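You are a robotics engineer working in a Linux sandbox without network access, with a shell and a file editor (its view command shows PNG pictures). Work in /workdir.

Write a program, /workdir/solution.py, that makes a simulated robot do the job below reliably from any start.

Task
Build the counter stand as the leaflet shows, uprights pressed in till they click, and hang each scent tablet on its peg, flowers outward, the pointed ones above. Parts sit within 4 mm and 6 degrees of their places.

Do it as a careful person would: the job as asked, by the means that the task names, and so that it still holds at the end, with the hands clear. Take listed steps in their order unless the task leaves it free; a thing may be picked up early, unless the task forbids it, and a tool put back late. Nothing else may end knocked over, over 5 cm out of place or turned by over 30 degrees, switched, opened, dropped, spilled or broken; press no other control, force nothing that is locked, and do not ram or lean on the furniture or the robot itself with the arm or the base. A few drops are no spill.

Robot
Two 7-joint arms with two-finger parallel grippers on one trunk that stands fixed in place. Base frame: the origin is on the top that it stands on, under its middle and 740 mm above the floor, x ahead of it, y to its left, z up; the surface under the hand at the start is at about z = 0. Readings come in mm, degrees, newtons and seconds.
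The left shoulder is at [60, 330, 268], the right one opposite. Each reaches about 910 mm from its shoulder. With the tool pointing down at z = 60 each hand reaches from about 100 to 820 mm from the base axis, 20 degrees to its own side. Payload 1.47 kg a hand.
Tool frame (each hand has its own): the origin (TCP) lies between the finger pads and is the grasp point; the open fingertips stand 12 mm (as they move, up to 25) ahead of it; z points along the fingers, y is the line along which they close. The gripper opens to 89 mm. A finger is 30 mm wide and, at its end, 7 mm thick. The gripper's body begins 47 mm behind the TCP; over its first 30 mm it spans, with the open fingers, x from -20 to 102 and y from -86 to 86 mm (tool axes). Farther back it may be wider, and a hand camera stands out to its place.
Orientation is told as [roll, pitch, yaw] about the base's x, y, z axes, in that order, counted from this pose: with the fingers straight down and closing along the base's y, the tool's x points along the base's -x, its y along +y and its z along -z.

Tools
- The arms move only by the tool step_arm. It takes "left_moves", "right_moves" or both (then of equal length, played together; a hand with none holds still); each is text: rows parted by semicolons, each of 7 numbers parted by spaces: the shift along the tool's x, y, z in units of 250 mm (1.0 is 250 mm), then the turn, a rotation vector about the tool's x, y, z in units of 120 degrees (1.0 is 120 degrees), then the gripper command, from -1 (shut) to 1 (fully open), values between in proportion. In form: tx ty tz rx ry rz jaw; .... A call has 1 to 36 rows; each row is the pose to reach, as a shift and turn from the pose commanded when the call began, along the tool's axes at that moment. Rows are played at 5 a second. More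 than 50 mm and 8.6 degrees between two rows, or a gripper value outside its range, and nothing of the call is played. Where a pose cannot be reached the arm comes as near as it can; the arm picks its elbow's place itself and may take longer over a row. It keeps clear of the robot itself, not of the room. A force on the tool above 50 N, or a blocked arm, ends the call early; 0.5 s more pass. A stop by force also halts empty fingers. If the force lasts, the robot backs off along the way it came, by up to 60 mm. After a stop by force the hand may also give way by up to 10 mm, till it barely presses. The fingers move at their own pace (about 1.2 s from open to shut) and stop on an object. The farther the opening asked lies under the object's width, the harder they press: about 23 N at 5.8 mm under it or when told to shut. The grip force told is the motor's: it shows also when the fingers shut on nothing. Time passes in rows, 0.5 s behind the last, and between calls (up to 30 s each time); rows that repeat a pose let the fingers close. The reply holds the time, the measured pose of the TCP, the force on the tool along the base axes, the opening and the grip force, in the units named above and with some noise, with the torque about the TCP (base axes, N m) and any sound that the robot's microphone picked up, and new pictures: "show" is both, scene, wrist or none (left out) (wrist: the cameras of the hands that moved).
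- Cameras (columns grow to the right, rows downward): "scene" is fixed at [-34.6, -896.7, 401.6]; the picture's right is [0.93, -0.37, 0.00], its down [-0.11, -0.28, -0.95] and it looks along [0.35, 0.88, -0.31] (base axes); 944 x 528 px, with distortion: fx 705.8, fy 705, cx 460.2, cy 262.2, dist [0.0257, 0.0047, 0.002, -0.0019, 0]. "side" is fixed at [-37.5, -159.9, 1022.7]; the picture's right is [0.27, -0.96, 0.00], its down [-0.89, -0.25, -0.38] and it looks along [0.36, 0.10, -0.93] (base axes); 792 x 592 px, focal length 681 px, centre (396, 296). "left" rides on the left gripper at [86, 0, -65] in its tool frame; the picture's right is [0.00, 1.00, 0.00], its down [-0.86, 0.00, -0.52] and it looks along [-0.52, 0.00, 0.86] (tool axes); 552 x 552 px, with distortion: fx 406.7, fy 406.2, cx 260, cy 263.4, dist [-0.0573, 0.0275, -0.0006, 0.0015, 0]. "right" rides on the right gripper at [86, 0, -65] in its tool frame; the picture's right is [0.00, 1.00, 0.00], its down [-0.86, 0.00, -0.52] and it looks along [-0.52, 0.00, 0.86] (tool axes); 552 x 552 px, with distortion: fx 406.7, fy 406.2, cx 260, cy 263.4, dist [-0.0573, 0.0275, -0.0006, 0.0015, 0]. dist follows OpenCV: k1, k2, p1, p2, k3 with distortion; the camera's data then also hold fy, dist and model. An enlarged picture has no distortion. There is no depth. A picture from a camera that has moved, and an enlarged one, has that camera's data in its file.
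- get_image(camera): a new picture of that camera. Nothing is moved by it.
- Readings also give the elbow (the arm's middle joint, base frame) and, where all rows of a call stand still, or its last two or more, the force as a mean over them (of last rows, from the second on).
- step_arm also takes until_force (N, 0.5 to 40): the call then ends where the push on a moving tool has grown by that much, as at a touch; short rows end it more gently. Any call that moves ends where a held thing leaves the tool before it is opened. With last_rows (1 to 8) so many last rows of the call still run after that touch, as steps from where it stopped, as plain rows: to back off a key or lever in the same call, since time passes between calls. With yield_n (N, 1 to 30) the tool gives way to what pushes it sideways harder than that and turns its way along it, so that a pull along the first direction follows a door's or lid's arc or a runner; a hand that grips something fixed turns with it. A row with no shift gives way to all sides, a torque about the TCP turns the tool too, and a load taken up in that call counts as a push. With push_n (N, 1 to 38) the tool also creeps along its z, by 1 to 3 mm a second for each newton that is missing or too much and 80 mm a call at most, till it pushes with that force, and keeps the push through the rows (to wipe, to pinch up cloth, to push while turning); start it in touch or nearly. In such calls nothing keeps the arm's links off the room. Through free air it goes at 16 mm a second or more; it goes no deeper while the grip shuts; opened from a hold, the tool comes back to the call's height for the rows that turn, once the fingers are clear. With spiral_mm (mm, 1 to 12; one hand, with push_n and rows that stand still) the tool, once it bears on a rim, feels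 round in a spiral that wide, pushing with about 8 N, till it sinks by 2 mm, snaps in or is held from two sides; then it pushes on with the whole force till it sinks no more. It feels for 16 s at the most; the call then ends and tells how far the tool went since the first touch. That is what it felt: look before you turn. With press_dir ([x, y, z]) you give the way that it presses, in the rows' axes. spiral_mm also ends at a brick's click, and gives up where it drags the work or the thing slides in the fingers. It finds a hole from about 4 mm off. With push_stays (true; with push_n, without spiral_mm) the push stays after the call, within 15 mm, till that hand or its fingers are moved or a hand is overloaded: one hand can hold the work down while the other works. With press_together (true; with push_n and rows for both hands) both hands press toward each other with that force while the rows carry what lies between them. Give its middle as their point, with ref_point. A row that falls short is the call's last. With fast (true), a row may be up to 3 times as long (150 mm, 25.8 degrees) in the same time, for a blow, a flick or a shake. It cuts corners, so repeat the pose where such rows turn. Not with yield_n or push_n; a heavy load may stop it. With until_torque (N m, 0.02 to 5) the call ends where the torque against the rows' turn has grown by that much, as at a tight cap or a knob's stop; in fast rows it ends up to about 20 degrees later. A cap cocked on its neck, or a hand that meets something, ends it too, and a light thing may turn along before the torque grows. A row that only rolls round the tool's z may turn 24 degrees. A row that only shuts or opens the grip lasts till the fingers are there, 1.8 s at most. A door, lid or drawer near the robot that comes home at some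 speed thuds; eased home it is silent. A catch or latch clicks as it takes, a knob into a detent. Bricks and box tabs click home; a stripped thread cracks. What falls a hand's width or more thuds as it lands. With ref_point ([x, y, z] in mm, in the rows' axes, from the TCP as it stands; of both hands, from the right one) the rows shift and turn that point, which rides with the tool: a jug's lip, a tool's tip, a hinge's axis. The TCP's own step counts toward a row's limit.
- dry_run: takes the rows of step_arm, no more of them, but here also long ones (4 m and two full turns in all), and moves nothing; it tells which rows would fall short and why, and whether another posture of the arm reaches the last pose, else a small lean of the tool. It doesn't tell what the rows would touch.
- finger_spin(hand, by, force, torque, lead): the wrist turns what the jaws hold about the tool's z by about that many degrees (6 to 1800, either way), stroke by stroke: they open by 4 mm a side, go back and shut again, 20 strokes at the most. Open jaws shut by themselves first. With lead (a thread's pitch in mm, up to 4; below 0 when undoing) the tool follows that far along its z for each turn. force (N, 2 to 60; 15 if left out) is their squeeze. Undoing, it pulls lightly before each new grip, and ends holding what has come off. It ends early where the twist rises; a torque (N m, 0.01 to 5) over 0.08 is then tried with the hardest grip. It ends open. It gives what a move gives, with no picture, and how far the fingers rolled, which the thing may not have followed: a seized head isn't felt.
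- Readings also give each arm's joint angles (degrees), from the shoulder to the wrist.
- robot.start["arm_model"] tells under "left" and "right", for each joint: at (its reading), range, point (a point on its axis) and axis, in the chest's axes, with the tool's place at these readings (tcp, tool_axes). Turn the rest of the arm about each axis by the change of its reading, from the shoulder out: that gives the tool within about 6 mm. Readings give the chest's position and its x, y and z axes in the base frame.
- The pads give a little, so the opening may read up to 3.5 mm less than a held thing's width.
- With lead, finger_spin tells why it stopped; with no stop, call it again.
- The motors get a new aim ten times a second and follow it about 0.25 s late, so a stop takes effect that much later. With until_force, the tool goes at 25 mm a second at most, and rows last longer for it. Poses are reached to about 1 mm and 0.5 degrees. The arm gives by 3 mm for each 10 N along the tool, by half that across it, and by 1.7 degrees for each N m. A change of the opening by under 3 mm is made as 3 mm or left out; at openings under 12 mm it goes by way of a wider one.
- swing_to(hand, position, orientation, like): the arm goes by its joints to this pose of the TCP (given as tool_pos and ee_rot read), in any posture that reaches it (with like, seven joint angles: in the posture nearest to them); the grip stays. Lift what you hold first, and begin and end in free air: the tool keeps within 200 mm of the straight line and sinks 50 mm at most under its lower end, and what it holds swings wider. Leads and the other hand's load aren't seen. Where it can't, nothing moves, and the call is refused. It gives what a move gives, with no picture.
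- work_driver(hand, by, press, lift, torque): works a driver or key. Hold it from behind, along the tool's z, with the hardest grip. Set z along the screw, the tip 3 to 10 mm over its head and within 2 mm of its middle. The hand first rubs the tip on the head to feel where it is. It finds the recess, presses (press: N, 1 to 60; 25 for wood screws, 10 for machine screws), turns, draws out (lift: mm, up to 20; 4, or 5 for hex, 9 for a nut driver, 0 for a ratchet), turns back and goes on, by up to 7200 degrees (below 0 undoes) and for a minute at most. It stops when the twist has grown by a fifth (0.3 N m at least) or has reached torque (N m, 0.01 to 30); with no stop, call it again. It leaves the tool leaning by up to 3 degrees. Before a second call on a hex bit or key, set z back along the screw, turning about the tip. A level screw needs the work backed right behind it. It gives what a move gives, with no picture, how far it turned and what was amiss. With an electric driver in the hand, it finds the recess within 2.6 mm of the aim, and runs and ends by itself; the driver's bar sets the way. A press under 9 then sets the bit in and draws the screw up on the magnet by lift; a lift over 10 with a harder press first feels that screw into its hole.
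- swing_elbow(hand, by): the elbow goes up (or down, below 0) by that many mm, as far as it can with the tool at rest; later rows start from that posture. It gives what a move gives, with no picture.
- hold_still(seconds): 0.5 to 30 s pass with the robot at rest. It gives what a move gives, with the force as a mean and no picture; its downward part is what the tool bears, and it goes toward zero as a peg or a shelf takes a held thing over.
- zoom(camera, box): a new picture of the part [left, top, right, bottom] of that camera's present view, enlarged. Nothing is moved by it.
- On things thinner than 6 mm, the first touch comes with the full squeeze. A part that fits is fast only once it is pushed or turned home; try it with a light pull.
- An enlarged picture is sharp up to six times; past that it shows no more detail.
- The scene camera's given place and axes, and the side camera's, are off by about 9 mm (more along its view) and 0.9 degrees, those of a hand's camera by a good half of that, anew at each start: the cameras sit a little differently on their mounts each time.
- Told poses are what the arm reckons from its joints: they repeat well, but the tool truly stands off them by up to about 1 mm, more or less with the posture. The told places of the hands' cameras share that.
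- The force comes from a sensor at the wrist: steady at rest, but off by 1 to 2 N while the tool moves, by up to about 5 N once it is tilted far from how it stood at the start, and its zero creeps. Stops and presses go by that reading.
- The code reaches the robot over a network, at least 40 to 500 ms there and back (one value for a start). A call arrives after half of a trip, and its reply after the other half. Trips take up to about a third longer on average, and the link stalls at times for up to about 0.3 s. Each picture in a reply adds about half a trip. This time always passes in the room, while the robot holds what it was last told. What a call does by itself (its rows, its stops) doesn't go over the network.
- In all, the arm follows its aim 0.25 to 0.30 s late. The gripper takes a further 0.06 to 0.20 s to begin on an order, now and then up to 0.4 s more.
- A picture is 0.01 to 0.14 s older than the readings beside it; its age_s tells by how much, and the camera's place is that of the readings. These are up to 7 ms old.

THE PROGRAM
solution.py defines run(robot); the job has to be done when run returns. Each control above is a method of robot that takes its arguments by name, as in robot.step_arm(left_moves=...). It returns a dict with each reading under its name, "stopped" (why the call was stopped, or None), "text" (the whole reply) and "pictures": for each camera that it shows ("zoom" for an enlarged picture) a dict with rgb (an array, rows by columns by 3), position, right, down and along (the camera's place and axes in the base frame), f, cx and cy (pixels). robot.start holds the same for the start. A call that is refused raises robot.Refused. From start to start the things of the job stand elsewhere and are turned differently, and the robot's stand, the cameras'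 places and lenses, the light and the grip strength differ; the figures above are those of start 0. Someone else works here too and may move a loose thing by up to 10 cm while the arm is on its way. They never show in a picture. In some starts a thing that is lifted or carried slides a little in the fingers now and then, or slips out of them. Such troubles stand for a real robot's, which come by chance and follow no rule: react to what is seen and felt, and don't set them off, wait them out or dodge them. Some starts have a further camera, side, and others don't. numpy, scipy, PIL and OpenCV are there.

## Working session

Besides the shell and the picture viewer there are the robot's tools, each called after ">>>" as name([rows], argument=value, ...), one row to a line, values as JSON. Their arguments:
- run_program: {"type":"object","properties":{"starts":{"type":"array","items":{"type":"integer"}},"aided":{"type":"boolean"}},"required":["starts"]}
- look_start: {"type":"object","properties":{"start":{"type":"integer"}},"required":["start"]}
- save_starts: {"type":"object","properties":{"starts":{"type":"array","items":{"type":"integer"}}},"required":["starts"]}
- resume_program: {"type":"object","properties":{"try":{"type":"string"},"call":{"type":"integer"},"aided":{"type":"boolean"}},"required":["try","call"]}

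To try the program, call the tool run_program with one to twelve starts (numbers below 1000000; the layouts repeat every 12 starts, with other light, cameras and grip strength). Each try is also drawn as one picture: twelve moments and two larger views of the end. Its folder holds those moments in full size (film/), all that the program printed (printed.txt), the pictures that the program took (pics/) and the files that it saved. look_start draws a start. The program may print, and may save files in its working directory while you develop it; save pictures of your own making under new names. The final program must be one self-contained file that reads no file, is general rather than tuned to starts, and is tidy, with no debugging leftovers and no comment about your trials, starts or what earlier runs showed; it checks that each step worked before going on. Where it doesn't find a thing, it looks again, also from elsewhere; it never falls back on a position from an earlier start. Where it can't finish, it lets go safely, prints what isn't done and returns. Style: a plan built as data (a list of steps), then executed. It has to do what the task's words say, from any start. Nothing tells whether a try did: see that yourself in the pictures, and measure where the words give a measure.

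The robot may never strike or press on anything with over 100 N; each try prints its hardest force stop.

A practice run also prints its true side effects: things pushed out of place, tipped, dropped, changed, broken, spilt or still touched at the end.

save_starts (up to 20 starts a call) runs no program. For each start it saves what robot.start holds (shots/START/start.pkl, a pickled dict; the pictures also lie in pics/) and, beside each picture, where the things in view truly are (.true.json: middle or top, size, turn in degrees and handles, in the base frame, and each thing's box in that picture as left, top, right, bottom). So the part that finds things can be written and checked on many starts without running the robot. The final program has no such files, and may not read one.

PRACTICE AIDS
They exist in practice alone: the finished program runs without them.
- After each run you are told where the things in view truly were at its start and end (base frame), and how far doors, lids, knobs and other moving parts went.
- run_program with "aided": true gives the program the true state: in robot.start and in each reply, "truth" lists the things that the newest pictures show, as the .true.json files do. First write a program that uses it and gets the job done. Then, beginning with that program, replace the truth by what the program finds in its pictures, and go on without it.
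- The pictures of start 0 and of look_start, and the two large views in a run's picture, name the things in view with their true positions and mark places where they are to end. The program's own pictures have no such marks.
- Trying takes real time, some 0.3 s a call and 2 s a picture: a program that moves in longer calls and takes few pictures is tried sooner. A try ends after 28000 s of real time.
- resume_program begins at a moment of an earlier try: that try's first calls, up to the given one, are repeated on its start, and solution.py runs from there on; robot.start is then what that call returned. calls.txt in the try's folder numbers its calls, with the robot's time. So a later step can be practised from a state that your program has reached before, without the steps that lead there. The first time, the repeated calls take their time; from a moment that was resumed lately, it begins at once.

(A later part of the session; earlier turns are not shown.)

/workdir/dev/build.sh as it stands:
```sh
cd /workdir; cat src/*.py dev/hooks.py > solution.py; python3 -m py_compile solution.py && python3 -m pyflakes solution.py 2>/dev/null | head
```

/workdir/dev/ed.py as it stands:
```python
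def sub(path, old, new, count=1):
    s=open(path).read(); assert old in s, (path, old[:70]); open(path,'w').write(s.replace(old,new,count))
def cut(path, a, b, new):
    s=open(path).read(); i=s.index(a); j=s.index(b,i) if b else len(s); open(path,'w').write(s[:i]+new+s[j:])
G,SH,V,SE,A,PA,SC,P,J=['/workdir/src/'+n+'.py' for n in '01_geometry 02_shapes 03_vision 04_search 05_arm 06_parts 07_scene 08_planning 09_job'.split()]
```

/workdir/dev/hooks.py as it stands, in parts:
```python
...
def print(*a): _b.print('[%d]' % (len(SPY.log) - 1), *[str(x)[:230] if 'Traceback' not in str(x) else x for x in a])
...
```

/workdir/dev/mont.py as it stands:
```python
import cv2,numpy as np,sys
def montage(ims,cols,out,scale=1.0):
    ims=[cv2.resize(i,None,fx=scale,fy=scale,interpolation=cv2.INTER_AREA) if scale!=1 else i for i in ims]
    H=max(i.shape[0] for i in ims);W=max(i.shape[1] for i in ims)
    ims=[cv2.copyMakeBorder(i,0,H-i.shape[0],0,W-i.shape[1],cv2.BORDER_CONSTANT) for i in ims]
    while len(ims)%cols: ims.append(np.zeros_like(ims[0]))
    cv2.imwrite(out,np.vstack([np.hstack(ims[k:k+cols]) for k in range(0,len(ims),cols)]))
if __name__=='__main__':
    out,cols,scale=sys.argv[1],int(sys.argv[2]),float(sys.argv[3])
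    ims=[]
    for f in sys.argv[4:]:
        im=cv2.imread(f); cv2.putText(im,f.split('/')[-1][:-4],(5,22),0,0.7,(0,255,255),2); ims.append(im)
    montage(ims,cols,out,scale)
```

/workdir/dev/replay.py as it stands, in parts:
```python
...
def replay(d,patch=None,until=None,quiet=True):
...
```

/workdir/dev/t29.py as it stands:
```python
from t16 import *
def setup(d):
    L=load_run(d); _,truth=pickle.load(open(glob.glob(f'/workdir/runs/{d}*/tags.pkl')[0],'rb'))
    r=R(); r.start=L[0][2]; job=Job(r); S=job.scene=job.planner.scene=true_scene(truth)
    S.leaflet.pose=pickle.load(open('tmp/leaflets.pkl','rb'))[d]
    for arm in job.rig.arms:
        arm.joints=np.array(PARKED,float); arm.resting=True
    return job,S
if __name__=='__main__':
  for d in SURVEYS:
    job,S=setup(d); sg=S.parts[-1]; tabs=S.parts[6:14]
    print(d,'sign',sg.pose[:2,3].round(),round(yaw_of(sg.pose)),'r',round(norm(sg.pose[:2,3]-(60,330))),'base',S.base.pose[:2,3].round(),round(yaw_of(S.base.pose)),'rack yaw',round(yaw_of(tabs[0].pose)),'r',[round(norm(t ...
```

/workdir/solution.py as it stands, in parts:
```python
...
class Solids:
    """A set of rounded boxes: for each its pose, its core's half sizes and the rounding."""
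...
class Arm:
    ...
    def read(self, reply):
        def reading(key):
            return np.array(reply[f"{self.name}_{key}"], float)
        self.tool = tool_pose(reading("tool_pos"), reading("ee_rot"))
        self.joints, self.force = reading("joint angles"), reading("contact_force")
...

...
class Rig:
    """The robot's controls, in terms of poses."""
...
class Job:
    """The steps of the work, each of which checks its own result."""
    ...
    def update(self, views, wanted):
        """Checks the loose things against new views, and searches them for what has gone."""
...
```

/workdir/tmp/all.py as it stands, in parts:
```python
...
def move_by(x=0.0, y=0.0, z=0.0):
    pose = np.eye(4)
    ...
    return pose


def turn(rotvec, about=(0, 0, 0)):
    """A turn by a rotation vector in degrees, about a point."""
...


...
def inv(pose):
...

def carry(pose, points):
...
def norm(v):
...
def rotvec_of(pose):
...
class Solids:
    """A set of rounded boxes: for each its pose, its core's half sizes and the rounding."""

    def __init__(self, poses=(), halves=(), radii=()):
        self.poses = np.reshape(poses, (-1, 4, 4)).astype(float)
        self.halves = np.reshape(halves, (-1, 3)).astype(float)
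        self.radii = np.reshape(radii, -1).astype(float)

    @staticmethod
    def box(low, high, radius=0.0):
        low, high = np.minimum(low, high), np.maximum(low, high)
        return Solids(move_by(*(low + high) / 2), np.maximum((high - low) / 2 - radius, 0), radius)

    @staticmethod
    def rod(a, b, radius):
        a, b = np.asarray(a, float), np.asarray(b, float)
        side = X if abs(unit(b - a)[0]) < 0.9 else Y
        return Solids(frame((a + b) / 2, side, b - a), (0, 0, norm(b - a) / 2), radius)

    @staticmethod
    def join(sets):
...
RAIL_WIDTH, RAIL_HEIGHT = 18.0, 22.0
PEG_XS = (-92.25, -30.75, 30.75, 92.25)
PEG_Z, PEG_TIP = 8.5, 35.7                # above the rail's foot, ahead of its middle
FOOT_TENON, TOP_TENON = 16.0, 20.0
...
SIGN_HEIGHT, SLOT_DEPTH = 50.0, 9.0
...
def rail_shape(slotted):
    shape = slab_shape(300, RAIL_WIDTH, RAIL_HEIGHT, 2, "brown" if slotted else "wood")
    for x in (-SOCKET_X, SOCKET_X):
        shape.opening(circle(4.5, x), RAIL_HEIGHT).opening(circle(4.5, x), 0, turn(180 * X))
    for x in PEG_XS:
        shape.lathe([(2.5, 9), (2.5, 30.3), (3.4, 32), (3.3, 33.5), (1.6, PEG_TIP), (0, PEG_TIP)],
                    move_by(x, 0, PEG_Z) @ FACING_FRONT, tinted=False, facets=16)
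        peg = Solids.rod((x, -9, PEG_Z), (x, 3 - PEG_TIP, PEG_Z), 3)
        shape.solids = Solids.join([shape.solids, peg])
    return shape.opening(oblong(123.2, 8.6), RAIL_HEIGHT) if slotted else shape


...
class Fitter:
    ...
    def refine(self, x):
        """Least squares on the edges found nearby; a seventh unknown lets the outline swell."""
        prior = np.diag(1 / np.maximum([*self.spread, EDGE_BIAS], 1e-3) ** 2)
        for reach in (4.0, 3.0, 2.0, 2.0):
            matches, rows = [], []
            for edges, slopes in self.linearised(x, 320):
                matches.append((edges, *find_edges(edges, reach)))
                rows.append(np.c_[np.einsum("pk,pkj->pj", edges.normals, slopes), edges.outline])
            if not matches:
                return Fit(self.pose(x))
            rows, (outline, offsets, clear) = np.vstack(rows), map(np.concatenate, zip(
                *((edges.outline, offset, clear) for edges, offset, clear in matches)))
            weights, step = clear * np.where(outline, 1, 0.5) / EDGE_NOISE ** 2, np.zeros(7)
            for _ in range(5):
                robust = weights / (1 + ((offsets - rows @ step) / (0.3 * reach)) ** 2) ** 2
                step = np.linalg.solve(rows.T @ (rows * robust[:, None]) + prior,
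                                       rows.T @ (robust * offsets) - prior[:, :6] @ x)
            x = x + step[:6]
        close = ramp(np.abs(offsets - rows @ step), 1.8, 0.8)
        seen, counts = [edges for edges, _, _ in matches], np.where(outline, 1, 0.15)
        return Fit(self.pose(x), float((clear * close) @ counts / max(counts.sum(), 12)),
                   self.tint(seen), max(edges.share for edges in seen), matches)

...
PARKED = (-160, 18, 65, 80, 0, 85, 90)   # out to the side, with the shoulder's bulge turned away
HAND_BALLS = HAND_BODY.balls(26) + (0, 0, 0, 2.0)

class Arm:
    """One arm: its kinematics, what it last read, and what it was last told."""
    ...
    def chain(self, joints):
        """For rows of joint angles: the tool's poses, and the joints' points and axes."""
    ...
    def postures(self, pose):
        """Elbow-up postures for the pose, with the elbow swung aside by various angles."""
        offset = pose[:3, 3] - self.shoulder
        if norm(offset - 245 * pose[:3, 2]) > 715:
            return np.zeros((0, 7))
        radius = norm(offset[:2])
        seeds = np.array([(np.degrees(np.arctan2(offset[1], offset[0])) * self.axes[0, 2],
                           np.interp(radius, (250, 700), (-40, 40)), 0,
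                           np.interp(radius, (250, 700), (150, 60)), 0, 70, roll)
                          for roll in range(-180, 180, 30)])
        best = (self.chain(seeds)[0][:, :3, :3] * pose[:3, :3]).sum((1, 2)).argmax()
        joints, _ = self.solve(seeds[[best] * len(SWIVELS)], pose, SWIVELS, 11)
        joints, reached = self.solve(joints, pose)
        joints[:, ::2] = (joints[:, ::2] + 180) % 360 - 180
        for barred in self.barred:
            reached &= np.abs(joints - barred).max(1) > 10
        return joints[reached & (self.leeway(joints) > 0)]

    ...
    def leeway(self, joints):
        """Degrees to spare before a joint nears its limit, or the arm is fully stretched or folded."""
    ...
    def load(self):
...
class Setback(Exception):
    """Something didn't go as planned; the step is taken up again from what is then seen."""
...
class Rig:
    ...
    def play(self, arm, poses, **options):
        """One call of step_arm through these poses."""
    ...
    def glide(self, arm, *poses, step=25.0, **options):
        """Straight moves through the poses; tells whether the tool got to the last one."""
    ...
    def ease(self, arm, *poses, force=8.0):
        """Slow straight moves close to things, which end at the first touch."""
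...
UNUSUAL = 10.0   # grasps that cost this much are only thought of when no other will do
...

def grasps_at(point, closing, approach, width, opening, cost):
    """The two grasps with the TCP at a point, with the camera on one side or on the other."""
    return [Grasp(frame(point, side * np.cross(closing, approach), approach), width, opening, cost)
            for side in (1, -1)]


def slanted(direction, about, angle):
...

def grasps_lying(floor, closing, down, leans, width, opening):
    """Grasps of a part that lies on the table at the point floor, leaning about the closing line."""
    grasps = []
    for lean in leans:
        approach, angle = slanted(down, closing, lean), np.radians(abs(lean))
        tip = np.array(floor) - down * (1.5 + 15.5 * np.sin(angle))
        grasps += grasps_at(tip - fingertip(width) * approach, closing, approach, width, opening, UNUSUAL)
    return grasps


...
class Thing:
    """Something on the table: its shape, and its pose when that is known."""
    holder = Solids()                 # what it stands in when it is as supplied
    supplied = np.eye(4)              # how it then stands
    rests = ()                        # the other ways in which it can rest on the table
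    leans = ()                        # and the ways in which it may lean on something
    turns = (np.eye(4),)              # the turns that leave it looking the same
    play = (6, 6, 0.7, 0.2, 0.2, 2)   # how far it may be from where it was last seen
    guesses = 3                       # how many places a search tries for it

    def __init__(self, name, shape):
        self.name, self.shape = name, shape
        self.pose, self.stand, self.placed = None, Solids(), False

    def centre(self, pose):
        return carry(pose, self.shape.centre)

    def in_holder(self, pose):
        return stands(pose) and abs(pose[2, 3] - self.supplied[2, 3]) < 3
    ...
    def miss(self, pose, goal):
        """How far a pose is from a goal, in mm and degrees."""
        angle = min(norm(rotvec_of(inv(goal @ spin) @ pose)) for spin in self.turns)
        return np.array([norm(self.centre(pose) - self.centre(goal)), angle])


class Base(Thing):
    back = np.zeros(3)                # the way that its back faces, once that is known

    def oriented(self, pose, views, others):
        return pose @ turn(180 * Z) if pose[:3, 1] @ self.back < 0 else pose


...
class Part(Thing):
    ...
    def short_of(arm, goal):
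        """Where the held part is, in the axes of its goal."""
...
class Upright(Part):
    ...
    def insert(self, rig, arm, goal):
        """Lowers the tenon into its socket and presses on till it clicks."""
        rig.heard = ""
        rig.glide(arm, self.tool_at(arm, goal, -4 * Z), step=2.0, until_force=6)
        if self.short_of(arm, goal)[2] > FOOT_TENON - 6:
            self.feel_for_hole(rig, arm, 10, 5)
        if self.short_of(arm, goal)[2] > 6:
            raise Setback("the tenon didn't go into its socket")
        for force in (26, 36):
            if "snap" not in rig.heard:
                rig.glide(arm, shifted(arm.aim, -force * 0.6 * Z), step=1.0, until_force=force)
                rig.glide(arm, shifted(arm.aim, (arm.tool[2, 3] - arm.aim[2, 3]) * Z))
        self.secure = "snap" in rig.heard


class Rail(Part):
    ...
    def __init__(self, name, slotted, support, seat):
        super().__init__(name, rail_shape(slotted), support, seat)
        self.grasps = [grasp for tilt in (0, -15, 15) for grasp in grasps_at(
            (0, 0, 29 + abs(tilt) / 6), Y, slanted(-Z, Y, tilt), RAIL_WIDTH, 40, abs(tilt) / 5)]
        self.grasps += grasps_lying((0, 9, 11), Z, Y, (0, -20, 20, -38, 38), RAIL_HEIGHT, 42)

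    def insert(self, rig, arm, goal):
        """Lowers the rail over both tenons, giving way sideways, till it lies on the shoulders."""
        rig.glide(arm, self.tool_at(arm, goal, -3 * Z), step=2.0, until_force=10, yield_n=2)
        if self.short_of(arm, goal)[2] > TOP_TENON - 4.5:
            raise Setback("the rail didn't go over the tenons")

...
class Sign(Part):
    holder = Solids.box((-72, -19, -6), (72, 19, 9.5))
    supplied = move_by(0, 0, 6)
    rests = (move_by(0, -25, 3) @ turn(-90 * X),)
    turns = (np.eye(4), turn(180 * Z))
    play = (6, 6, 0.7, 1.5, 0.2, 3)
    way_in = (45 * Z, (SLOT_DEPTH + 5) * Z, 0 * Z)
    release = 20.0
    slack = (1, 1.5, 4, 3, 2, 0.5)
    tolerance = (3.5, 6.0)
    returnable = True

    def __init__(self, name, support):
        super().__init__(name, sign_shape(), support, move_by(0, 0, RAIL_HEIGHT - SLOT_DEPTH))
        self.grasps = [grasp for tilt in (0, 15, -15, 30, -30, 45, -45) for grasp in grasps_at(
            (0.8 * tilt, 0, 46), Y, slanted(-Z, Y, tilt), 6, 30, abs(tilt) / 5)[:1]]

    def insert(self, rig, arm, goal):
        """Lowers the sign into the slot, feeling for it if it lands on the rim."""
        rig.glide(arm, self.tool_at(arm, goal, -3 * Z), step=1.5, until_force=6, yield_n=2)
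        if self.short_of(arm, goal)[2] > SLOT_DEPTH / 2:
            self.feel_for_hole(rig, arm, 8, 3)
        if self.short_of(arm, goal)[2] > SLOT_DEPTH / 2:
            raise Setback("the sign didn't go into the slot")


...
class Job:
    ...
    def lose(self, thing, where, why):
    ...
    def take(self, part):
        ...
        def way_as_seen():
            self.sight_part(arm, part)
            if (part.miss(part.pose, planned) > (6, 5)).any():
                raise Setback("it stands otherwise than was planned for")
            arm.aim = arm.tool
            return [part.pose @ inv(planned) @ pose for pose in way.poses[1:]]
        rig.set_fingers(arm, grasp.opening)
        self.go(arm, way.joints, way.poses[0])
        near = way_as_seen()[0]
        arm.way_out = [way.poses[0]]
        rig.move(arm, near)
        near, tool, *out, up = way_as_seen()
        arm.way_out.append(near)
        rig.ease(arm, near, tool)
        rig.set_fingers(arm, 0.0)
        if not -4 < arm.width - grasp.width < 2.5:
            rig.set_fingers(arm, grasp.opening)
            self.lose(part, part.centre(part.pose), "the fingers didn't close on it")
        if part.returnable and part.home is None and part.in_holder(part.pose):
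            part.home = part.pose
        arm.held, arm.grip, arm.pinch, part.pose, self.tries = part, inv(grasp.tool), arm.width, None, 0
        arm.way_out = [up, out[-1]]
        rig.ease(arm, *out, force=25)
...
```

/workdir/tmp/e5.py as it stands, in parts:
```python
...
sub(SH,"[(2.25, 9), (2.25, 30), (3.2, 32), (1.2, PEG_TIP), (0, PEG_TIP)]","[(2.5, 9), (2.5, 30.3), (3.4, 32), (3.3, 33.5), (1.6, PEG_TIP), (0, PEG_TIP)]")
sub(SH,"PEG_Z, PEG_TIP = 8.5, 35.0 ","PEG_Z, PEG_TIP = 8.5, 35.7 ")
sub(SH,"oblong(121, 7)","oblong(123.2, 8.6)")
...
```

```bash
cd /workdir; cat dev/lib.py dev/calls.py dev/t64.py dev/mc.py dev/replay.py; ls runs | tail -12
```

```text
"""dev: loads the sources as one module"""
import glob,pickle,json,sys,time,os
exec(compile(''.join(open(f).read() for f in sorted(glob.glob('/workdir/src/*.py'))),'/workdir/tmp/all.py','exec'))
open('/workdir/tmp/all.py','w').write(''.join(open(f).read() for f in sorted(glob.glob('/workdir/src/*.py'))))
sys.path.insert(0,'/workdir/dev')
from mont import montage
np.set_printoptions(suppress=True,precision=2,linewidth=200)
def view_of(pic,lens,width=88.7):
    told=frame(pic['position'],pic['right'],pic['along'])
    return View(pic,lens,width)
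def load_view(path,lens,width=88.7):
    pic=json.load(open(path+'.json')); pic['rgb']=cv2.imread(path+'.png')[...,::-1]
    return view_of(pic,lens,width)
def overlay(view,fits,scale=2,crop=False):
    im=cv2.resize(view.smooth.astype(np.uint8)[...,::-1],None,fx=scale,fy=scale,interpolation=cv2.INTER_CUBIC); P=[]
    for f in fits:
        for e,off,clear in f.matches:
            if e.view is not view: continue
            for p,o,c in zip(e.pixels,off,clear):
                q=((p+.5)*scale-.5); P.append(q)
                cv2.circle(im,tuple((q*8).astype(int)),8,(0,255,0) if abs(o)<.8 and c>.5 else (0,255,255) if abs(o)<1.6 and c>.5 else (0,0,255),-1,cv2.LINE_AA,3)
    if crop and P:
        lo=np.maximum(np.min(P,0)-25,0).astype(int); hi=(np.max(P,0)+25).astype(int); im=im[lo[1]:hi[1],lo[0]:hi[0]]
    return im
def desc(p): return '%s yaw %.2f tilt %.2f'%(p[:3,3],yaw_of(p),angle_between(p[:3,2],Z))
def load_run(d):
    L=pickle.load(open(glob.glob(f'/workdir/runs/{d}*/log.pkl')[0],'rb'))
    for n,kw,r in L:
        if isinstance(r,dict):
            for p in r['pictures'].values(): p['rgb']=cv2.imdecode(p['rgb'],1)
    return L
def load_survey(d):
    L=load_run(d); tags,truth=pickle.load(open(glob.glob(f'/workdir/runs/{d}*/tags.pkl')[0],'rb'))
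    lens={h:Lens() for h in HANDS}; V=[]
    for i,tag in tags:
        (h,p),=L[i][2]['pictures'].items(); v=View(p,lens[h],88.7); v.tag,v.hand=tag,h; V.append(v)
    return V,lens,truth
def bgr(v): return v.smooth.astype(np.uint8)[...,::-1].copy()
SURVEYS=sorted(d.split('/')[-1] for d in glob.glob('/workdir/runs/00[89]_*'))
def truth_things(truth):
    """name -> list of poses (foot frames)"""
    out={}
    for t in truth:
        n=t['name']; p=placed(*t['centre'][:2],t['foot_top_z'][0],t['yaw'])
        if 'rail' in n: p=p@move_by(0,13,0)
        if not any(norm(p[:3,3]-q[:3,3])<5 for q in out.get(n,[])): out.setdefault(n,[]).append(p)
    return out
RACK=[('yellow',0),('purple',1),('pink',1),('green',0),('yellow',1),('pink',0),('blue',0),('green',1)]
def true_parts(truth):
    T=truth_things(truth); out=[]
    tabs=T['arched scent tablet']+T['pointed scent tablet']; R=inv(tabs[0])
    tabs.sort(key=lambda p:(round((R@p)[1,3]/53),(R@p)[0,3]))
    out+=[(f'{c} {"pointed" if k else "arched"}',tablet_shape(k,c),p) for (c,k),p in zip(RACK,tabs)]
    out+=[('base',base_shape(),T['marble stand base'][0]),('sign',sign_shape(),T['header sign'][0]),('plain',rail_shape(False),T['plain peg rail'][0]),('slotted',rail_shape(True),T['slotted peg rail'][0])]
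    out+=[(n,upright_shape(l),p) for n,l in(('short',114),('tall',198)) for p in T[n+' upright']]
    return out
LENSES=pickle.load(open('/workdir/tmp/lenses.pkl','rb'))
def looks(d,ks=None):
    """(call, record, view, scene, truth) for each recorded look"""
    d=glob.glob(f'/workdir/runs/{d}*')[0]; L=pickle.load(open(d+'/log.pkl','rb')); rec=pickle.load(open(d+'/rec.pkl','rb'))
    for k,r in rec.items():
        if ks is not None and k not in ks: continue
        p=L[k][2]['pictures'][r['arm']]; lens=Lens(); lens.error,lens.table=LENSES.get((d.split('/')[-1],r['arm']),r['error']),r['table']
        v=View(dict(p,rgb=cv2.imdecode(p['rgb'],1)),lens,r['width']); S=Scene(); S.surveyed=r['surveyed']
        for t in S.things: t.pose,t.placed=r['things'][t.name]
        S.by={t.name:t for t in S.things}
        yield k,r,v,S,L[k][2].get('truth',[])
from lib import *
def show(L,a,b):
    for i in range(a,min(b+1,len(L))):
        n,kw,r=L[i]
        h=kw.get('hand') or ('left' if 'left_moves' in kw else 'right')
        opt={k:v for k,v in kw.items() if k not in('hand','left_moves','right_moves','position','orientation','like','press_dir')}
        s='%d %s %s %s'%(i,n[:5],h[0],opt or '')
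        if n=='swing_to': s+=' to %s %s like %s'%tuple(np.round(kw[k]).astype(int) for k in('position','orientation','like'))
        else: rows=kw[h+'_moves'].split(';'); s+=' %d rows to %s'%(len(rows),(np.array(rows[-1].split(),float)*(250,250,250,120,120,120,1)).round(1))
        if isinstance(r,str): print(s,'REFUSED',r[:150]); continue
        s+=' -> %s %s w%.1f F%s'%(np.array(r[h+'_tool_pos']),np.round(r[h+'_ee_rot']).astype(int),r[h+'_grip_width'],np.round(r[h+'_contact_force']).astype(int))
        if n=='swing_to': s+=' q%s'%np.round(r[h+'_joint angles']).astype(int)
        print(s,r.get('heard') or '',(r['stopped'] or '')[:90])
if __name__=='__main__':
    L=pickle.load(open(glob.glob(f'/workdir/runs/{sys.argv[1]}*/log.pkl')[0],'rb'))
    for a in sys.argv[2:]: show(L,*map(int,a.split('-')))
from lib import *
start=pickle.load(open('/workdir/runs/017_start125/log.pkl','rb'))[0][2]
for f in sorted(glob.glob('tmp/noway_*')):
    name,j,goal,room,hand=pickle.load(open(f,'rb')); arm=Arm(name,start); arm.joints=j; room=Solids(*room); arm.hand=lambda *a:hand
    t=time.time(); r=route(arm,goal,room,np.random.default_rng(1)); print(f[10:],r and len(r),'%.1fs'%(time.time()-t))
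    if '491' in f and len(sys.argv)>1:
        P=np.linspace(j,goal,21); print(np.c_[P[:,0],arm.chain(P)[0][:,:3,3],list(arm.gaps(P,room,hand)),list(arm.gaps(P,room))].round())
# Monte Carlo: can the planner bring a fallen part to its seat?   mc.py kind seed count
from t29 import *
def chain(job,p):
    pl,S=job.planner,job.scene; out=[]
    for n in range(4):
        try: arm,g,w,suits=pl.choose(p)
        except Setback: return out+['NONE']
        for a in job.rig.arms: a.resting=a is not arm
        arm.joints=w.joints; out.append('%s%d'%(arm.name[0],p.grasps.index(g)))
        p.pose=None
        if pl.way_to_seat(arm,p,inv(g.tool),g.width): return out+['ok']
        st=pl.way_to_stopover(arm,p,inv(g.tool),g.width,suits)
        if st is None: return out+['NOSTOP']
        p.pose=st.part_pose; out.append('up' if stands(p.pose) else 'lie')
    return out+['LOOP']
def case(kind,seed):
    rnd=np.random.default_rng(seed); d=SURVEYS[rnd.integers(len(SURVEYS))]
    job,S=setup(d); n=int(rnd.choice({'t':range(6,14),'u':range(4),'r':(4,5),'s':(14,)}[kind[0]]))
    for q in S.parts[:n]: q.placed=True; S.put(q,q.goal)
    p=S.parts[n]; a,b=p.centre(p.pose),p.centre(p.goal); p.pose=None
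    rest=p.rests[int(kind[1:] or 0)]; solids=S.solids()
    for _ in range(500):
        at=a+(b-a)*rnd.random()+rnd.normal(size=3)*50
        pose=placed(at[0],at[1],0,rnd.uniform(-180,180))@move_by(*-(carry(rest,p.shape.centre)*(1,1,0)))@rest
        if kind[0] in 'ts' and rnd.random()<.5: pose=pose@turn(180*Z)
        c=carry(inv(S.base.pose),p.centre(pose))
        if abs(c[0])<140 and abs(c[1])<48: pose=shifted(pose,24*Z)
        if Solids.join([solids,FIXTURES,*(a.column.grown(-25) for a in job.rig.arms)]).gap(carry_balls(pose,p.shape.balls))>-.2: break
    p.pose=pose; return d,job,S,p
if __name__=='__main__':
    kind=sys.argv[1]
    for seed in range(int(sys.argv[2]),int(sys.argv[2])+int(sys.argv[3])):
        d,job,S,p=case(kind,seed); c=p.centre(p.pose); g=S.solids(p).gap(carry_balls(p.pose,p.shape.balls)+(0,0,3,0)); t=time.process_time()
        print(kind,seed,d[4:],p.name,c.round(),'gap %.0f'%g,' '.join(chain(job,p)),'%.0fs'%(time.process_time()-t),flush=True)
"""dev: replays a try with its own solution.py; records what the fits were given"""
import pickle,glob,sys,types,cv2,numpy as np
class Done(BaseException): pass
def replay(d,patch=None,until=None,quiet=True):
    d=glob.glob(f'/workdir/runs/{d}*')[0]; L=pickle.load(open(d+'/log.pkl','rb'))
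    src=open(d+'/solution.py').read().split('# ---- development only')[0]
    M=types.ModuleType('old'); sys.modules['old']=M; exec(compile(src,d+'/solution.py','exec'),M.__dict__)
    class Robot:
        class Refused(Exception): pass
        def __init__(s): s.k=0; s.start=s.dec(L[0][2])
        def dec(s,r): return dict(r,pictures={k:dict(p,rgb=cv2.imdecode(p['rgb'],1)) for k,p in r['pictures'].items()})
        def __getattr__(s,name):
            def call(**kw):
                s.k+=1
                if s.k>=len(L) or (until and s.k>until): raise Done
                n,k,r=L[s.k]
                if n!=name or set(k)!=set(kw): print('DIVERGED at',s.k,n,name); raise Done
                if isinstance(r,str): raise s.Refused(r)
                return s.dec(r)
            return call
    R=Robot(); M.R=R; M.L=L
    init=M.Job.__init__
    def keep(job,robot): M.job=job; init(job,robot)
    M.Job.__init__=keep
    if quiet: M.print=lambda *a:None
    if patch: patch(M)
    try: M.run(R)
    except Done: pass
    return M
def record(d):
    """saves, for each look after the survey, the state before it"""
    rec={}
    def patch(M):
        look=M.Rig.look
        def spy(rig,arm):
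            v=look(rig,arm); S=M.job.scene
            rec[M.R.k]=dict(arm=arm.name,width=arm.width,error=arm.lens.error.copy(),table=arm.lens.table,held=arm.held and arm.held.name,grip=arm.grip,
                things={t.name:(t.pose,t.placed) for t in S.things},surveyed=S.surveyed,caller=sys._getframe(1).f_code.co_name,tool=arm.tool,
                part=getattr(sys._getframe(1).f_locals.get('part'),'name',None))
            return v
        M.Rig.look=spy
    M=replay(d,patch); pickle.dump(rec,open(glob.glob(f'/workdir/runs/{d}*')[0]+'/rec.pkl','wb')); print(d,len(rec),'looks, last call',M.R.k)
if __name__=='__main__':
    for d in sys.argv[1:]: record(d)
016_start110
016_start113
016_start114
016_start119
017_start120
017_start121
017_start122
017_start123
017_start124
017_start125
017_start126
017_start127
```

```bash
cd /workdir; export OMP_NUM_THREADS=1; pkill -f dev/replay.py; cp -r src tmp/src_1050; cat > tmp/e7.py <<'EOF'
import sys; sys.path.insert(0,'/workdir/dev')
from ed import *
sub(SH,'PEG_Z, PEG_TIP = 8.5, 35.7 ','PEG_Z, PEG_TIP = 8.5, 35.0 ')
sub(SH,'[(2.5, 9), (2.5, 30.3), (3.4, 32), (3.3, 33.5), (1.6, PEG_TIP), (0, PEG_TIP)]','[(2.5, 9), (2.5, 29.3), (3.4, 31), (3.3, 32.6), (1.7, PEG_TIP - 0.3), (0, PEG_TIP)]')
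# miss by marks
sub(PA,'''    guesses = 3                       # how many places a search tries for it
''','''    guesses = 3                       # how many places a search tries for it
    marks = np.zeros((1, 3))          # the points, from its centre, by which its place is judged
''')
cut(PA,'        angle = min(norm(rotvec_of(inv(goal @ spin)','\n\nclass Base','''        def angle(turned):
            return norm(rotvec_of(inv(turned) @ pose))
        goal, marks = min((goal @ spin for spin in self.turns), key=angle), self.shape.centre + self.marks
        return np.array([max(map(norm, carry(pose, marks) - carry(goal, marks))), angle(goal)])
''')
sub(PA,'''    slack = (1, 1.5, 4, 3, 2, 0.5)
    tolerance = (3.5, 6.0)
    returnable = True
''','''    slack = (1, 1.5, 4, 3, 3, 0.5)
    marks = np.array([(-60, 0, -25), (60, 0, -25)])
    tolerance = (5.0, 8.0)
    returnable = True
''')
cut(PA,'''        """Lowers the sign into the slot, feeling''',None,'''        """Dips one corner into the slot, slides it to the slot's end, and lowers the other after it."""
        def held_at(x, z, tilt=0.0):
            return goal @ move_by(x, 0, z) @ turn(-tilt * Y, -60 * X) @ inv(arm.grip)
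        rig.ease(arm, held_at(7, SLOT_DEPTH + 4, 6))
        if not rig.glide(arm, held_at(7, SLOT_DEPTH - 5, 6), step=1.0, until_force=3.5):
            raise Setback("its corner didn't go into the slot")
        rig.glide(arm, held_at(-7, SLOT_DEPTH - 5, 6), step=0.5, until_force=2.5)
        along = carry(inv(goal) @ arm.tool @ arm.grip, -60 * X)[0] + 60 + 1.3
        rig.glide(arm, held_at(along, SLOT_DEPTH - 5, 6))
        rig.glide(arm, *(held_at(along, SLOT_DEPTH - 5, tilt) for tilt in (5, 4, 3, 2, 1, 0)),
                  held_at(along, -3), step=1.0, until_force=4)
        if self.short_of(arm, goal)[2] > 3:
            raise Setback("the sign didn't go into the slot")
''')
sub(PA,'''    @staticmethod
    def feel_for_hole(rig, arm, force, width):
        rig.play(arm, [arm.aim] * 3, push_n=force, spiral_mm=width, press_dir=(-arm.aim[2, :3]).tolist())

''','')
sub(PA,'self.feel_for_hole(rig, arm, 10, 5)','rig.play(arm, [arm.aim] * 3, push_n=10, spiral_mm=5, press_dir=(-arm.aim[2, :3]).tolist())')
# rails off centre
sub(PA,'''        self.grasps += grasps_lying((0, 9, 11), Z, Y, (0, -20, 20, -38, 38), RAIL_HEIGHT, 42)
''','''        self.grasps += grasps_lying((0, 9, 11), Z, Y, (0, -20, 20, -38, 38), RAIL_HEIGHT, 42)
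        for x in (-61.5, 61.5, -123, 123):
            lean, cost = -20 * np.sign(x), UNUSUAL + abs(x) / 10
            self.grasps += grasps_at((x, 0, 29), Y, -Z, RAIL_WIDTH, 40, cost)
            self.grasps += grasps_at((x, 0, 32), Y, slanted(-Z, Y, -lean), RAIL_WIDTH, 40, cost)
            self.grasps += grasps_lying((x, 9, 11), Z, Y, (0, -lean), RAIL_HEIGHT, 42, cost)
''')
sub(PA,'def grasps_lying(floor, closing, down, leans, width, opening):','def grasps_lying(floor, closing, down, leans, width, opening, cost=UNUSUAL):')
sub(PA,'closing, approach, width, opening, UNUSUAL)\n    return grasps','closing, approach, width, opening, cost)\n    return grasps')
# take
sub(J,'''                raise Setback("it stands otherwise than was planned for")
            arm.aim''','''                self.lose(part, part.centre(part.pose), "it stands otherwise than was planned for")
            arm.aim''')
sub(J,'''        rig.ease(arm, near, tool)
''','''        if not rig.glide(arm, near, tool, step=5.0, until_force=8):
            self.lose(part, part.centre(part.pose), "the fingers met something on their way to it")
''')
sub(A,'return joints[reached & (self.leeway(joints) > 0)]','return joints[reached & (self.leeway(joints) > 0) & (np.abs(joints[:, 2]) < 80)]')
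EOF
python3 tmp/e7.py; cat > tmp/x.py <<'EOF'
import sys; sys.path.insert(0,'/workdir/dev')
from lib import *
r=Rail('r',False,None,None)
for g in r.grasps[16:]: print(g.tool[:3,3].round(),g.tool[:3,2].round(2),g.cost)
start=pickle.load(open('/workdir/runs/017_start125/log.pkl','rb'))[0][2]
for f in sorted(glob.glob('tmp/noway_*')):
    name,j,goal,room,hand=pickle.load(open(f,'rb')); print(f,name,np.round(j),np.round(goal))
arm=Arm('right',start)
for q in [(0,-35,0,95,0,70,0),(0,-50,0,110,0,70,0),(0,-40,0,100,0,100,0),(0,-30,0,80,0,110,0),(0,-20,0,70,0,130,0),(0,0,0,50,0,130,0),(0,-45,0,80,0,140,0)]:
    T=arm.chain(np.array(q,float))[0][0]; print(q,T[:3,3].round(),T[:3,2].round(2))
EOF
python3 tmp/x.py
```

```text
[-62.   0.  29.] [-0. -0. -1.] 16.15
[-62.   0.  29.] [-0. -0. -1.] 16.15
[-62.   0.  32.] [ 0.34  0.   -0.94] 16.15
[-62.   0.  32.] [ 0.34  0.   -0.94] 16.15
[-62. -18.  11.] [0. 1. 0.] 16.15
[-62. -18.  11.] [0. 1. 0.] 16.15
[-70. -22.  11.] [0.34 0.94 0.  ] 16.15
[-70. -22.  11.] [0.34 0.94 0.  ] 16.15
[62.  0. 29.] [-0. -0. -1.] 16.15
[62.  0. 29.] [-0. -0. -1.] 16.15
[62.  0. 32.] [-0.34  0.   -0.94] 16.15
[62.  0. 32.] [-0.34  0.   -0.94] 16.15
[ 62. -18.  11.] [0. 1. 0.] 16.15
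[ 62. -18.  11.] [0. 1. 0.] 16.15
[ 70. -22.  11.] [-0.34  0.94  0.  ] 16.15
[ 70. -22.  11.] [-0.34  0.94  0.  ] 16.15
[-123.    0.   29.] [-0. -0. -1.] 22.3
[-123.    0.   29.] [-0. -0. -1.] 22.3
[-123.    0.   32.] [ 0.34  0.   -0.94] 22.3
[-123.    0.   32.] [ 0.34  0.   -0.94] 22.3
[-123.  -18.   11.] [0. 1. 0.] 22.3
[-123.  -18.   11.] [0. 1. 0.] 22.3
[-132.  -22.   11.] [0.34 0.94 0.  ] 22.3
[-132.  -22.   11.] [0.34 0.94 0.  ] 22.3
[123.   0.  29.] [-0. -0. -1.] 22.3
[123.   0.  29.] [-0. -0. -1.] 22.3
[123.   0.  32.] [-0.34  0.   -0.94] 22.3
[123.   0.  32.] [-0.34  0.   -0.94] 22.3
[123. -18.  11.] [0. 1. 0.] 22.3
[123. -18.  11.] [0. 1. 0.] 22.3
[132. -22.  11.] [-0.34  0.94  0.  ] 22.3
[132. -22.  11.] [-0.34  0.94  0.  ] 22.3
tmp/noway_125_455.pkl left [ 76.  21.  -3. 105.  10.  29. 163.] [-166.  -49. -111.  113.  -35.  122. -161.]
tmp/noway_125_456.pkl left [ 76.  21.  -3. 105.  10.  29. 163.] [-166.  -35. -119.  130.  -30.  105. -167.]
tmp/noway_125_457.pkl left [ 76.  21.  -3. 105.  10.  29. 163.] [-169.  -64. -106.  111.  -42.  126. -152.]
tmp/noway_125_491.pkl right [-155.   16.   58.   80.    4.   85.   88.] [ 50.  61.  -0.  40. -21. 107. -39.]
tmp/noway_125_492.pkl right [-155.   16.   58.   80.    4.   85.   88.] [ 56.  61. -17.  41.  -9. 106. -44.]
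tmp/noway_125_493.pkl right [-155.   16.   58.   80.    4.   85.   88.] [ 62.  64. -33.  41.   4. 106. -49.]
tmp/noway_125_579.pkl left [ 32.  17.   1. 101. -21.  78. -49.] [-167.  -46. -106.  108.  -32.  129. -162.]
tmp/noway_125_580.pkl left [ 32.  17.   1. 101. -21.  78. -49.] [-169.  -62. -102.  108.  -38.  131. -151.]
tmp/noway_125_581.pkl left [ 32.  17.   1. 101. -21.  78. -49.] [-156.  -54. -119.  103.  -36.  121. -162.]
tmp/noway_125_582.pkl left [ 32.  17.   1. 101. -21.  78. -49.] [-164.  -35. -120.  128.  -29.  107. -167.]
(0, -35, 0, 95, 0, 70, 0) [ 431. -330.  676.] [ 0.77 -0.   -0.64]
(0, -50, 0, 110, 0, 70, 0) [ 365. -330.  635.] [ 0.77 -0.   -0.64]
(0, -40, 0, 100, 0, 100, 0) [ 325. -330.  559.] [ 0.34 -0.   -0.94]
(0, -30, 0, 80, 0, 110, 0) [ 327. -330.  622.] [ 0.34 -0.   -0.94]
(0, -20, 0, 70, 0, 130, 0) [ 298. -330.  594.] [ 0. -0. -1.]
(0, 0, 0, 50, 0, 130, 0) [ 401. -330.  594.] [ 0. -0. -1.]
(0, -45, 0, 80, 0, 140, 0) [ 120. -330.  598.] [ 0.09 -0.   -1.  ]
```

```bash
cd /workdir; export OMP_NUM_THREADS=1; cat > tmp/e8.py <<'EOF'
import sys; sys.path.insert(0,'/workdir/dev')
from ed import *
sub(A,'''HAND_BALLS =''','''RAISED = (-20, 0, 70, 0, 120)            # the middle joints, with the hand high up and near the shoulder
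HAND_BALLS =''')
sub(A,'''    for _ in range(5):
        stops = shortest''','''    nodes += [np.array([joints[0], *RAISED, joints[6]]) for joints in np.linspace(*nodes[:2], 4)]
    for _ in range(5):
        stops = shortest''')
EOF
python3 tmp/e8.py; python3 dev/t64.py; cat dev/t16.py dev/t29.py
```

```text
125_455.pkl None 4.1s
125_456.pkl None 4.4s
125_457.pkl None 4.0s
125_491.pkl 2 0.1s
125_492.pkl 2 0.1s
125_493.pkl 2 0.1s
125_579.pkl None 3.0s
125_580.pkl None 2.4s
125_581.pkl None 3.0s
125_582.pkl None 2.4s
# offline planner check on true layouts
from lib import *
class R: pass
def true_scene(truth):
    S=Scene(); P=true_parts(truth); S.surveyed=True
    S.base.pose=[q for n,_,q in P if n=='base'][0]; used=set()
    for p in S.parts:
        k=next(k for k,(n,_,q) in enumerate(P) if k not in used and all(w in p.name for w in n.split()))
        used.add(k); q=P[k][2]
        S.put(p,q)
    return S
if __name__=='__main__':
  for d in [SURVEYS[int(a)] for a in sys.argv[1:]]:
    L=load_run(d); _,truth=pickle.load(open(glob.glob(f'/workdir/runs/{d}*/tags.pkl')[0],'rb'))
    r=R(); r.start=L[0][2]; job=Job(r); S=job.scene=job.planner.scene=true_scene(truth)
    T=truth_things(truth); lf=[t for t in truth if 'leaflet' in t['name'] or 'COUNTER' in t['name']]
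    S.leaflet.pose=pickle.load(open('tmp/leaflets.pkl','rb'))[d]
    for arm in job.rig.arms:
        arm.joints=np.array(PARKED,float); arm.resting=True
    out=d+': '
    for p in S.parts:
        t=time.time()
        try:
            arm,g,w,_=job.planner.choose(p)
            for a in job.rig.arms: a.resting=a is not arm
            arm.joints=w.joints
            w2=job.planner.way_to_seat(arm,p,inv(g.tool),g.width)
            out+='%s%d%s%s%s%s; '%(arm.name[0],p.grasps.index(g),'' if w2 else ' STOP',''.join(' h%d'%h for x in(w,w2) if x and (h:=x.poses[0][2,3]-x.poses[1][2,3])<100),''.join(' q%d'%h for x in(w,w2) if x and abs(h:=x.joints[2])>35),' %.0fs'%(time.time()-t) if time.time()-t>3 else '')
        except Setback as e: out+='NONE(%s) %.0fs; '%(p.name,time.time()-t)
        p.placed=True; S.put(p,p.goal)
    print(out,flush=True)
from t16 import *
def setup(d):
    L=load_run(d); _,truth=pickle.load(open(glob.glob(f'/workdir/runs/{d}*/tags.pkl')[0],'rb'))
    r=R(); r.start=L[0][2]; job=Job(r); S=job.scene=job.planner.scene=true_scene(truth)
    S.leaflet.pose=pickle.load(open('tmp/leaflets.pkl','rb'))[d]
    for arm in job.rig.arms:
        arm.joints=np.array(PARKED,float); arm.resting=True
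    return job,S
if __name__=='__main__':
  for d in SURVEYS:
    job,S=setup(d); sg=S.parts[-1]; tabs=S.parts[6:14]
    print(d,'sign',sg.pose[:2,3].round(),round(yaw_of(sg.pose)),'r',round(norm(sg.pose[:2,3]-(60,330))),'base',S.base.pose[:2,3].round(),round(yaw_of(S.base.pose)),'rack yaw',round(yaw_of(tabs[0].pose)),'r',[round(norm(t.pose[:2,3]-(60,-330))) for t in tabs])
```

```bash
cd /workdir; cat dev/slips.py; ls runs | cut -c1-3 | sort | uniq -c | tr '\n' ' '; grep -l slipped runs/*/printed.txt | while read f; do echo == $f; grep -E "slipped|Not done|built" $f | cut -c1-110; done
```

```text
from lib import *
for d in sorted(glob.glob('/workdir/runs/0*')):
    if not any(a in d for a in sys.argv[1:]) or not os.path.exists(d+'/log.pkl') or 'slipped' not in open(d+'/printed.txt').read(): continue
    L=pickle.load(open(d+'/log.pkl','rb')); grasp=None; n=0
    for i,(name,kw,r) in enumerate(L):
        if not i or isinstance(r,str): continue
        h=kw.get('hand') or ('left' if 'left_moves' in kw else 'right')
        if kw.get('until_force')==25: grasp=(i,L[i-1][2]['time_s'],np.array(L[i-1][2][h+'_tool_pos'])); n+=1
        if 'held thing left' in (r['stopped'] or ''):
            p=np.array(r[h+'_tool_pos']); print(d[14:],i,'grasp no',n,'call +%d'%(i-grasp[0]),'%.1fs'%(r['time_s']-grasp[1]),'from',grasp[2].round(),'at',p.round(),name,r.get('heard'))
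            word=[l for l in open(d+'/printed.txt') if l.startswith('[%d]'%(i+1)) and 'slipped' in l]; word=word[0].split(' has')[0].split()[-2:] if word else []
            for j in range(i+1,min(i+9,len(L))):
                T=[t for t in (L[j][2].get('truth') or []) if word and all(w in t['name'] for w in word)] if isinstance(L[j][2],dict) else []
                if T: print('     ',j,[(t['centre'],t['yaw'],t['foot_top_z']) for t in sorted(T,key=lambda t:norm((np.array(t['centre'])-p)[:2]))[:2]]); break
      1 002       1 003       1 004       1 005       2 007       1 008      11 009       2 010      12 011       1 012       1 013       1 014       1 015       6 016       8 017 == runs/011_start96/printed.txt
[153] the plain rail has slipped from the fingers
[309] Not done: mount the yellow arched tablet; mount the blue arched tablet; mount the green arched tablet; m
== runs/016_start114/printed.txt
[869] the pink arched tablet has slipped from the fingers
[983] the yellow arched tablet has slipped from the fingers
[1488] Not done: look the stand over. Not in place: pink arched tablet, yellow arched tablet.
== runs/017_start122/printed.txt
[85] the right tall upright has slipped from the fingers
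[185] the slotted rail has slipped from the fingers
[473] The stand is built and the tablets are hung.
== runs/017_start124/printed.txt
[146] the plain rail has slipped from the fingers
[163] the plain rail has slipped from the fingers
[425] The stand is built and the tablets are hung.
== runs/017_start125/printed.txt
[435] the yellow pointed tablet has slipped from the fingers
[479] the yellow pointed tablet has slipped from the fingers
[679] The stand is built and the tablets are hung.
```

```bash
cd /workdir; export OMP_NUM_THREADS=1; python3 dev/slips.py 011 012 013 014 015 016 017 2>&1 | cut -c1-220
```

```text
011_start96 152 grasp no 5 call +1 4.7s from [157. -10.  30.] at [157.  -9. 173.] step_arm thud
      153 [([144.0, -8.0, 11.0], -81.0, [0.0, 22.0])]
016_start114 868 grasp no 7 call +2 10.4s from [ 283. -450.   48.] at [481. -63. 201.] swing_to thud
      869 [([504.0, -92.0, 5.0], -139.0, [0.0, 10.0]), ([341.0, -388.0, 37.0], -97.0, [6.0, 68.0])]
016_start114 982 grasp no 8 call +98 217.7s from [ 192. -371.   46.] at [ 155. -207.  223.] swing_to thud
      983 [([167.0, -269.0, 21.0], 110.0, [-1.0, 42.0]), ([227.0, -444.0, 37.0], -96.0, [6.0, 68.0])]
017_start122 84 grasp no 2 call +2 6.5s from [437. 181. 163.] at [449. -37. 337.] swing_to thud, thud
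      85 [([495.0, -145.0, 8.0], -171.0, [-1.0, 18.0]), ([393.0, 117.0, 107.0], -117.0, [8.0, 206.0])]
017_start122 184 grasp no 7 call +1 4.0s from [526. 196.  30.] at [526. 196. 152.] step_arm None
      185 [([542.0, 192.0, 11.0], 80.0, [0.0, 22.0])]
017_start124 145 grasp no 5 call +2 4.8s from [269. -26.  29.] at [269. -26. 174.] swing_to thud
      146 [([254.0, -23.0, 11.0], -91.0, [0.0, 22.0])]
017_start124 162 grasp no 6 call +0 2.3s from [268. -23.  30.] at [268. -22.  65.] step_arm None
      163 [([254.0, -22.0, 11.0], -91.0, [0.0, 22.0])]
017_start125 434 grasp no 19 call +1 3.9s from [ 271. -276.   48.] at [ 272. -276.  192.] step_arm None
      435 [([245.0, -300.0, 23.0], -82.0, [18.0, 28.0]), ([397.0, -33.0, 173.0], -84.0, [142.0, 205.0])]
017_start125 478 grasp no 21 call +3 9.4s from [545. 178.  52.] at [510.  92. 193.] step_arm None
      479 [([512.0, 25.0, 22.0], 91.0, [-14.0, 57.0]), ([383.0, 90.0, 173.0], -84.0, [142.0, 205.0])]
```

```bash
cd /workdir; export OMP_NUM_THREADS=1; cat > dev/hooks.py <<'EOF'


# ---- development only: logs every call
import pickle as _pickle, time as _time, traceback as _tb, builtins as _b, sys as _sys, base64 as _b64
np.set_printoptions(suppress=True, precision=1, linewidth=220)
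_RESUME = None
class _Spy:
    def __init__(s, robot):
        s._r = robot; s.start = robot.start; s.Refused = robot.Refused; s.log = []; s.last = robot.start; s.rec = {}; s.states = {}
        s.log.append(('start', {}, s._slim(robot.start)))
    def _slim(s, r):
        r = dict(r); r['pictures'] = {k: dict(p, rgb=cv2.imencode('.png', np.asarray(p['rgb'], np.uint8))[1]) for k, p in r.get('pictures', {}).items() if k not in ('scene', 'side')}
        return r
    def __getattr__(s, name):
        def call(**kw):
            try: r = getattr(s._r, name)(**kw)
            except s.Refused as e:
                s.log.append((name, kw, str(e))); raise
            s.log.append((name, kw, s._slim(r))); s.last = {**s.last, **r}
            if name == 'swing_to':
                d = np.array(r[kw['hand'] + '_joint angles']) - kw['like']
                if np.abs(d).max() > 15: print('   swing off', np.array(kw['like']), d)
            return r
        return call
def print(*a): _b.print('[%d]' % (len(SPY.log) - 1), *[str(x)[:230] if 'Traceback' not in str(x) else x for x in a])
_look, _recover, _carry_out, _init, _plan, _run = Rig.look, Job.recover, Job.carry_out, Job.__init__, build_plan, run
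def _spy_look(rig, arm):
    v = _look(rig, arm); S = JOB.scene; f = _sys._getframe(1)
    SPY.rec[len(SPY.log) - 1] = dict(arm=arm.name, width=arm.width, error=arm.lens.error.copy(), table=arm.lens.table, held=arm.held and arm.held.name, grip=arm.grip,
        things={t.name: (t.pose, t.placed) for t in S.things}, surveyed=S.surveyed, caller=f.f_code.co_name, tool=arm.tool, part=getattr(f.f_locals.get('part'), 'name', None))
    return v
def _state(job):
    S = job.scene
    return copy.deepcopy(dict(step=STEP, surveyed=S.surveyed, back=S.base.back, last_seen={t.name: p for t, p in job.last_seen.items()},
        start={k: v for k, v in SPY.start.items() if k in ('arm_model', 'chest axes', 'chest position')},
        calls=sum(not isinstance(r, str) for _, _, r in SPY.log) - 1,
        things={t.name: dict({k: v for k, v in vars(t).items() if k in ('pose', 'placed', 'secure', 'home')}, stand=(t.stand.poses, t.stand.halves, t.stand.radii)) for t in S.things},
        arms={a.name: dict({k: getattr(a, k) for k in ('aim', 'opening', 'grip', 'pinch', 'way_out', 'resting')}, held=a.held and a.held.name, lens=vars(a.lens)) for a in job.rig.arms}))
def _spy_recover(job):
    SPY.states[len(SPY.log) - 1] = _state(job); return _recover(job)
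def _spy_carry_out(job, step):
    global STEP
    STEP = step.title; return _carry_out(job, step)
def _spy_init(job, robot):
    global JOB
    JOB = job
    if _RESUME: robot.start = {**_RESUME['start'], **robot.start}
    _init(job, robot)
    if _RESUME:
        R, S = _RESUME, job.scene; by = {t.name: t for t in S.things}
        S.surveyed, S.base.back, job.last_seen = R['surveyed'], R['back'], {by[n]: p for n, p in R['last_seen'].items()}
        for n, d in R['things'].items(): vars(by[n]).update(d, stand=Solids(*d['stand']))
        for a in job.rig.arms:
            d = dict(R['arms'][a.name]); vars(a.lens).update(d.pop('lens')); vars(a).update(d, held=by.get(d['held']))
def build_plan(job):
    steps = _plan(job)
    if _RESUME:
        k = [s.title for s in steps].index(_RESUME['step']); steps = steps[k:k + _RESUME['count']]
    return steps
Rig.look, Job.recover, Job.carry_out, Job.__init__ = _spy_look, _spy_recover, _spy_carry_out, _spy_init
def run(robot):
    global SPY
    SPY = _Spy(robot); t = _time.process_time()
    try: _run(SPY)
    except Exception: print(_tb.format_exc())
    print('robot time', SPY.last['time_s'], 'cpu', round(_time.process_time() - t))
    for name, what in (('log', SPY.log), ('rec', SPY.rec), ('states', SPY.states)): _pickle.dump(what, open(name + '.pkl', 'wb'))
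EOF
cat > dev/resume.py <<'EOF'
"""dev: resume.py RUN call count -> solution.py that goes on from the state saved at that call"""
import pickle,glob,sys,base64,os
d=glob.glob(f'/workdir/runs/{sys.argv[1]}*')[0]; S=pickle.load(open(d+'/states.pkl','rb'))
if len(sys.argv)<3: print({k:s['step'].replace('mount the ','') for k,s in S.items()}); sys.exit()
s=dict(S[int(sys.argv[2])],count=int(sys.argv[3]))
os.system('sh /workdir/dev/build.sh')
open('/workdir/solution.py','a').write('_RESUME = _pickle.loads(_b64.b64decode(%r))\n'%base64.b64encode(pickle.dumps(s)))
print('resume',d.split('/')[-1],'call',s['calls'],s['step'])
EOF
cat > dev/oldstates.py <<'EOF'
"""dev: states.pkl for a run made before the hook saved them"""
from replay import *
import copy
for d in sys.argv[1:]:
    states={}
    def patch(M):
        src=open('/workdir/dev/hooks.py').read(); exec(src[src.index('def _state'):src.index('def _spy_recover')],M.__dict__)
        co,rc=M.Job.carry_out,M.Job.recover
        def carry_out(job,step): M.STEP=step.title; return co(job,step)
        def recover(job):
            M.SPY=types.SimpleNamespace(start=M.R.start,log=M.L[:M.R.k+1]); states[M.R.k]=M._state(job); return rc(job)
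        M.Job.carry_out,M.Job.recover=carry_out,recover
    replay(d,patch); pickle.dump(states,open(glob.glob(f'/workdir/runs/{d}*')[0]+'/states.pkl','wb'))
EOF
(python3 dev/oldstates.py 017_start125 > tmp/o1.txt 2>&1 &) ; time python3 dev/t16.py 0 1 8 9 10 11; cat tmp/o1.txt
```

```text
008_start15: l0; l0; l0; l0; l0; l1; l1; l1; l1; l1 h64; l4; l6 h65; l0 3s; l0 3s; l0; 
009_start12: l0; l0 h65; l0; l0; l1; l1; l25 STOP h65; l36 STOP h25; l1; l21 STOP h65; r14 STOP; r4; r14 STOP; l2; r0; 
009_start20: l0; l0; l0; l0; l0; l1; l3; l3 3s; l1 3s; l1; l1; l1 3s; l1 4s; l1 3s; l0; 
009_start21: l0; l0; l0; l0; l0; l1; l1; l1 3s; l1; l1; l1 h64; l1 h25 3s; l1; l1; l0; 
009_start22: l0; l0; l0; l0; l0; l1; l3 3s; l1 h25 q40; l1 3s; l4 STOP; l12 STOP; l0 4s; l0 3s; l0 4s; l0; 
009_start23: l0; l0; l0; l0; l0; l1; l3; r1; r3; l1; l5 h65; l1 4s; l1 3s; l1 4s; l1; 
real	2m55.172s
user	2m42.238s
sys	0m0.099s
```

```bash
cd /workdir; export OMP_NUM_THREADS=1; while pgrep -f oldstates >/dev/null; do sleep 3; done; cat tmp/o1.txt; python3 dev/resume.py 017_start125 | tr ',' '\n' | tail -8 | tr '\n' ','
```

```text
 582: 'check the upper row', 619: 'header sign', 636: 'header sign', 646: 'header sign', 648: 'header sign', 657: 'header sign', 670: 'look the stand over', 675: 'take the hands away'},
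```

```bash
cd /workdir; python3 dev/resume.py 017_start125 619 2
```

```text
resume 017_start125 call 619 mount the header sign
```

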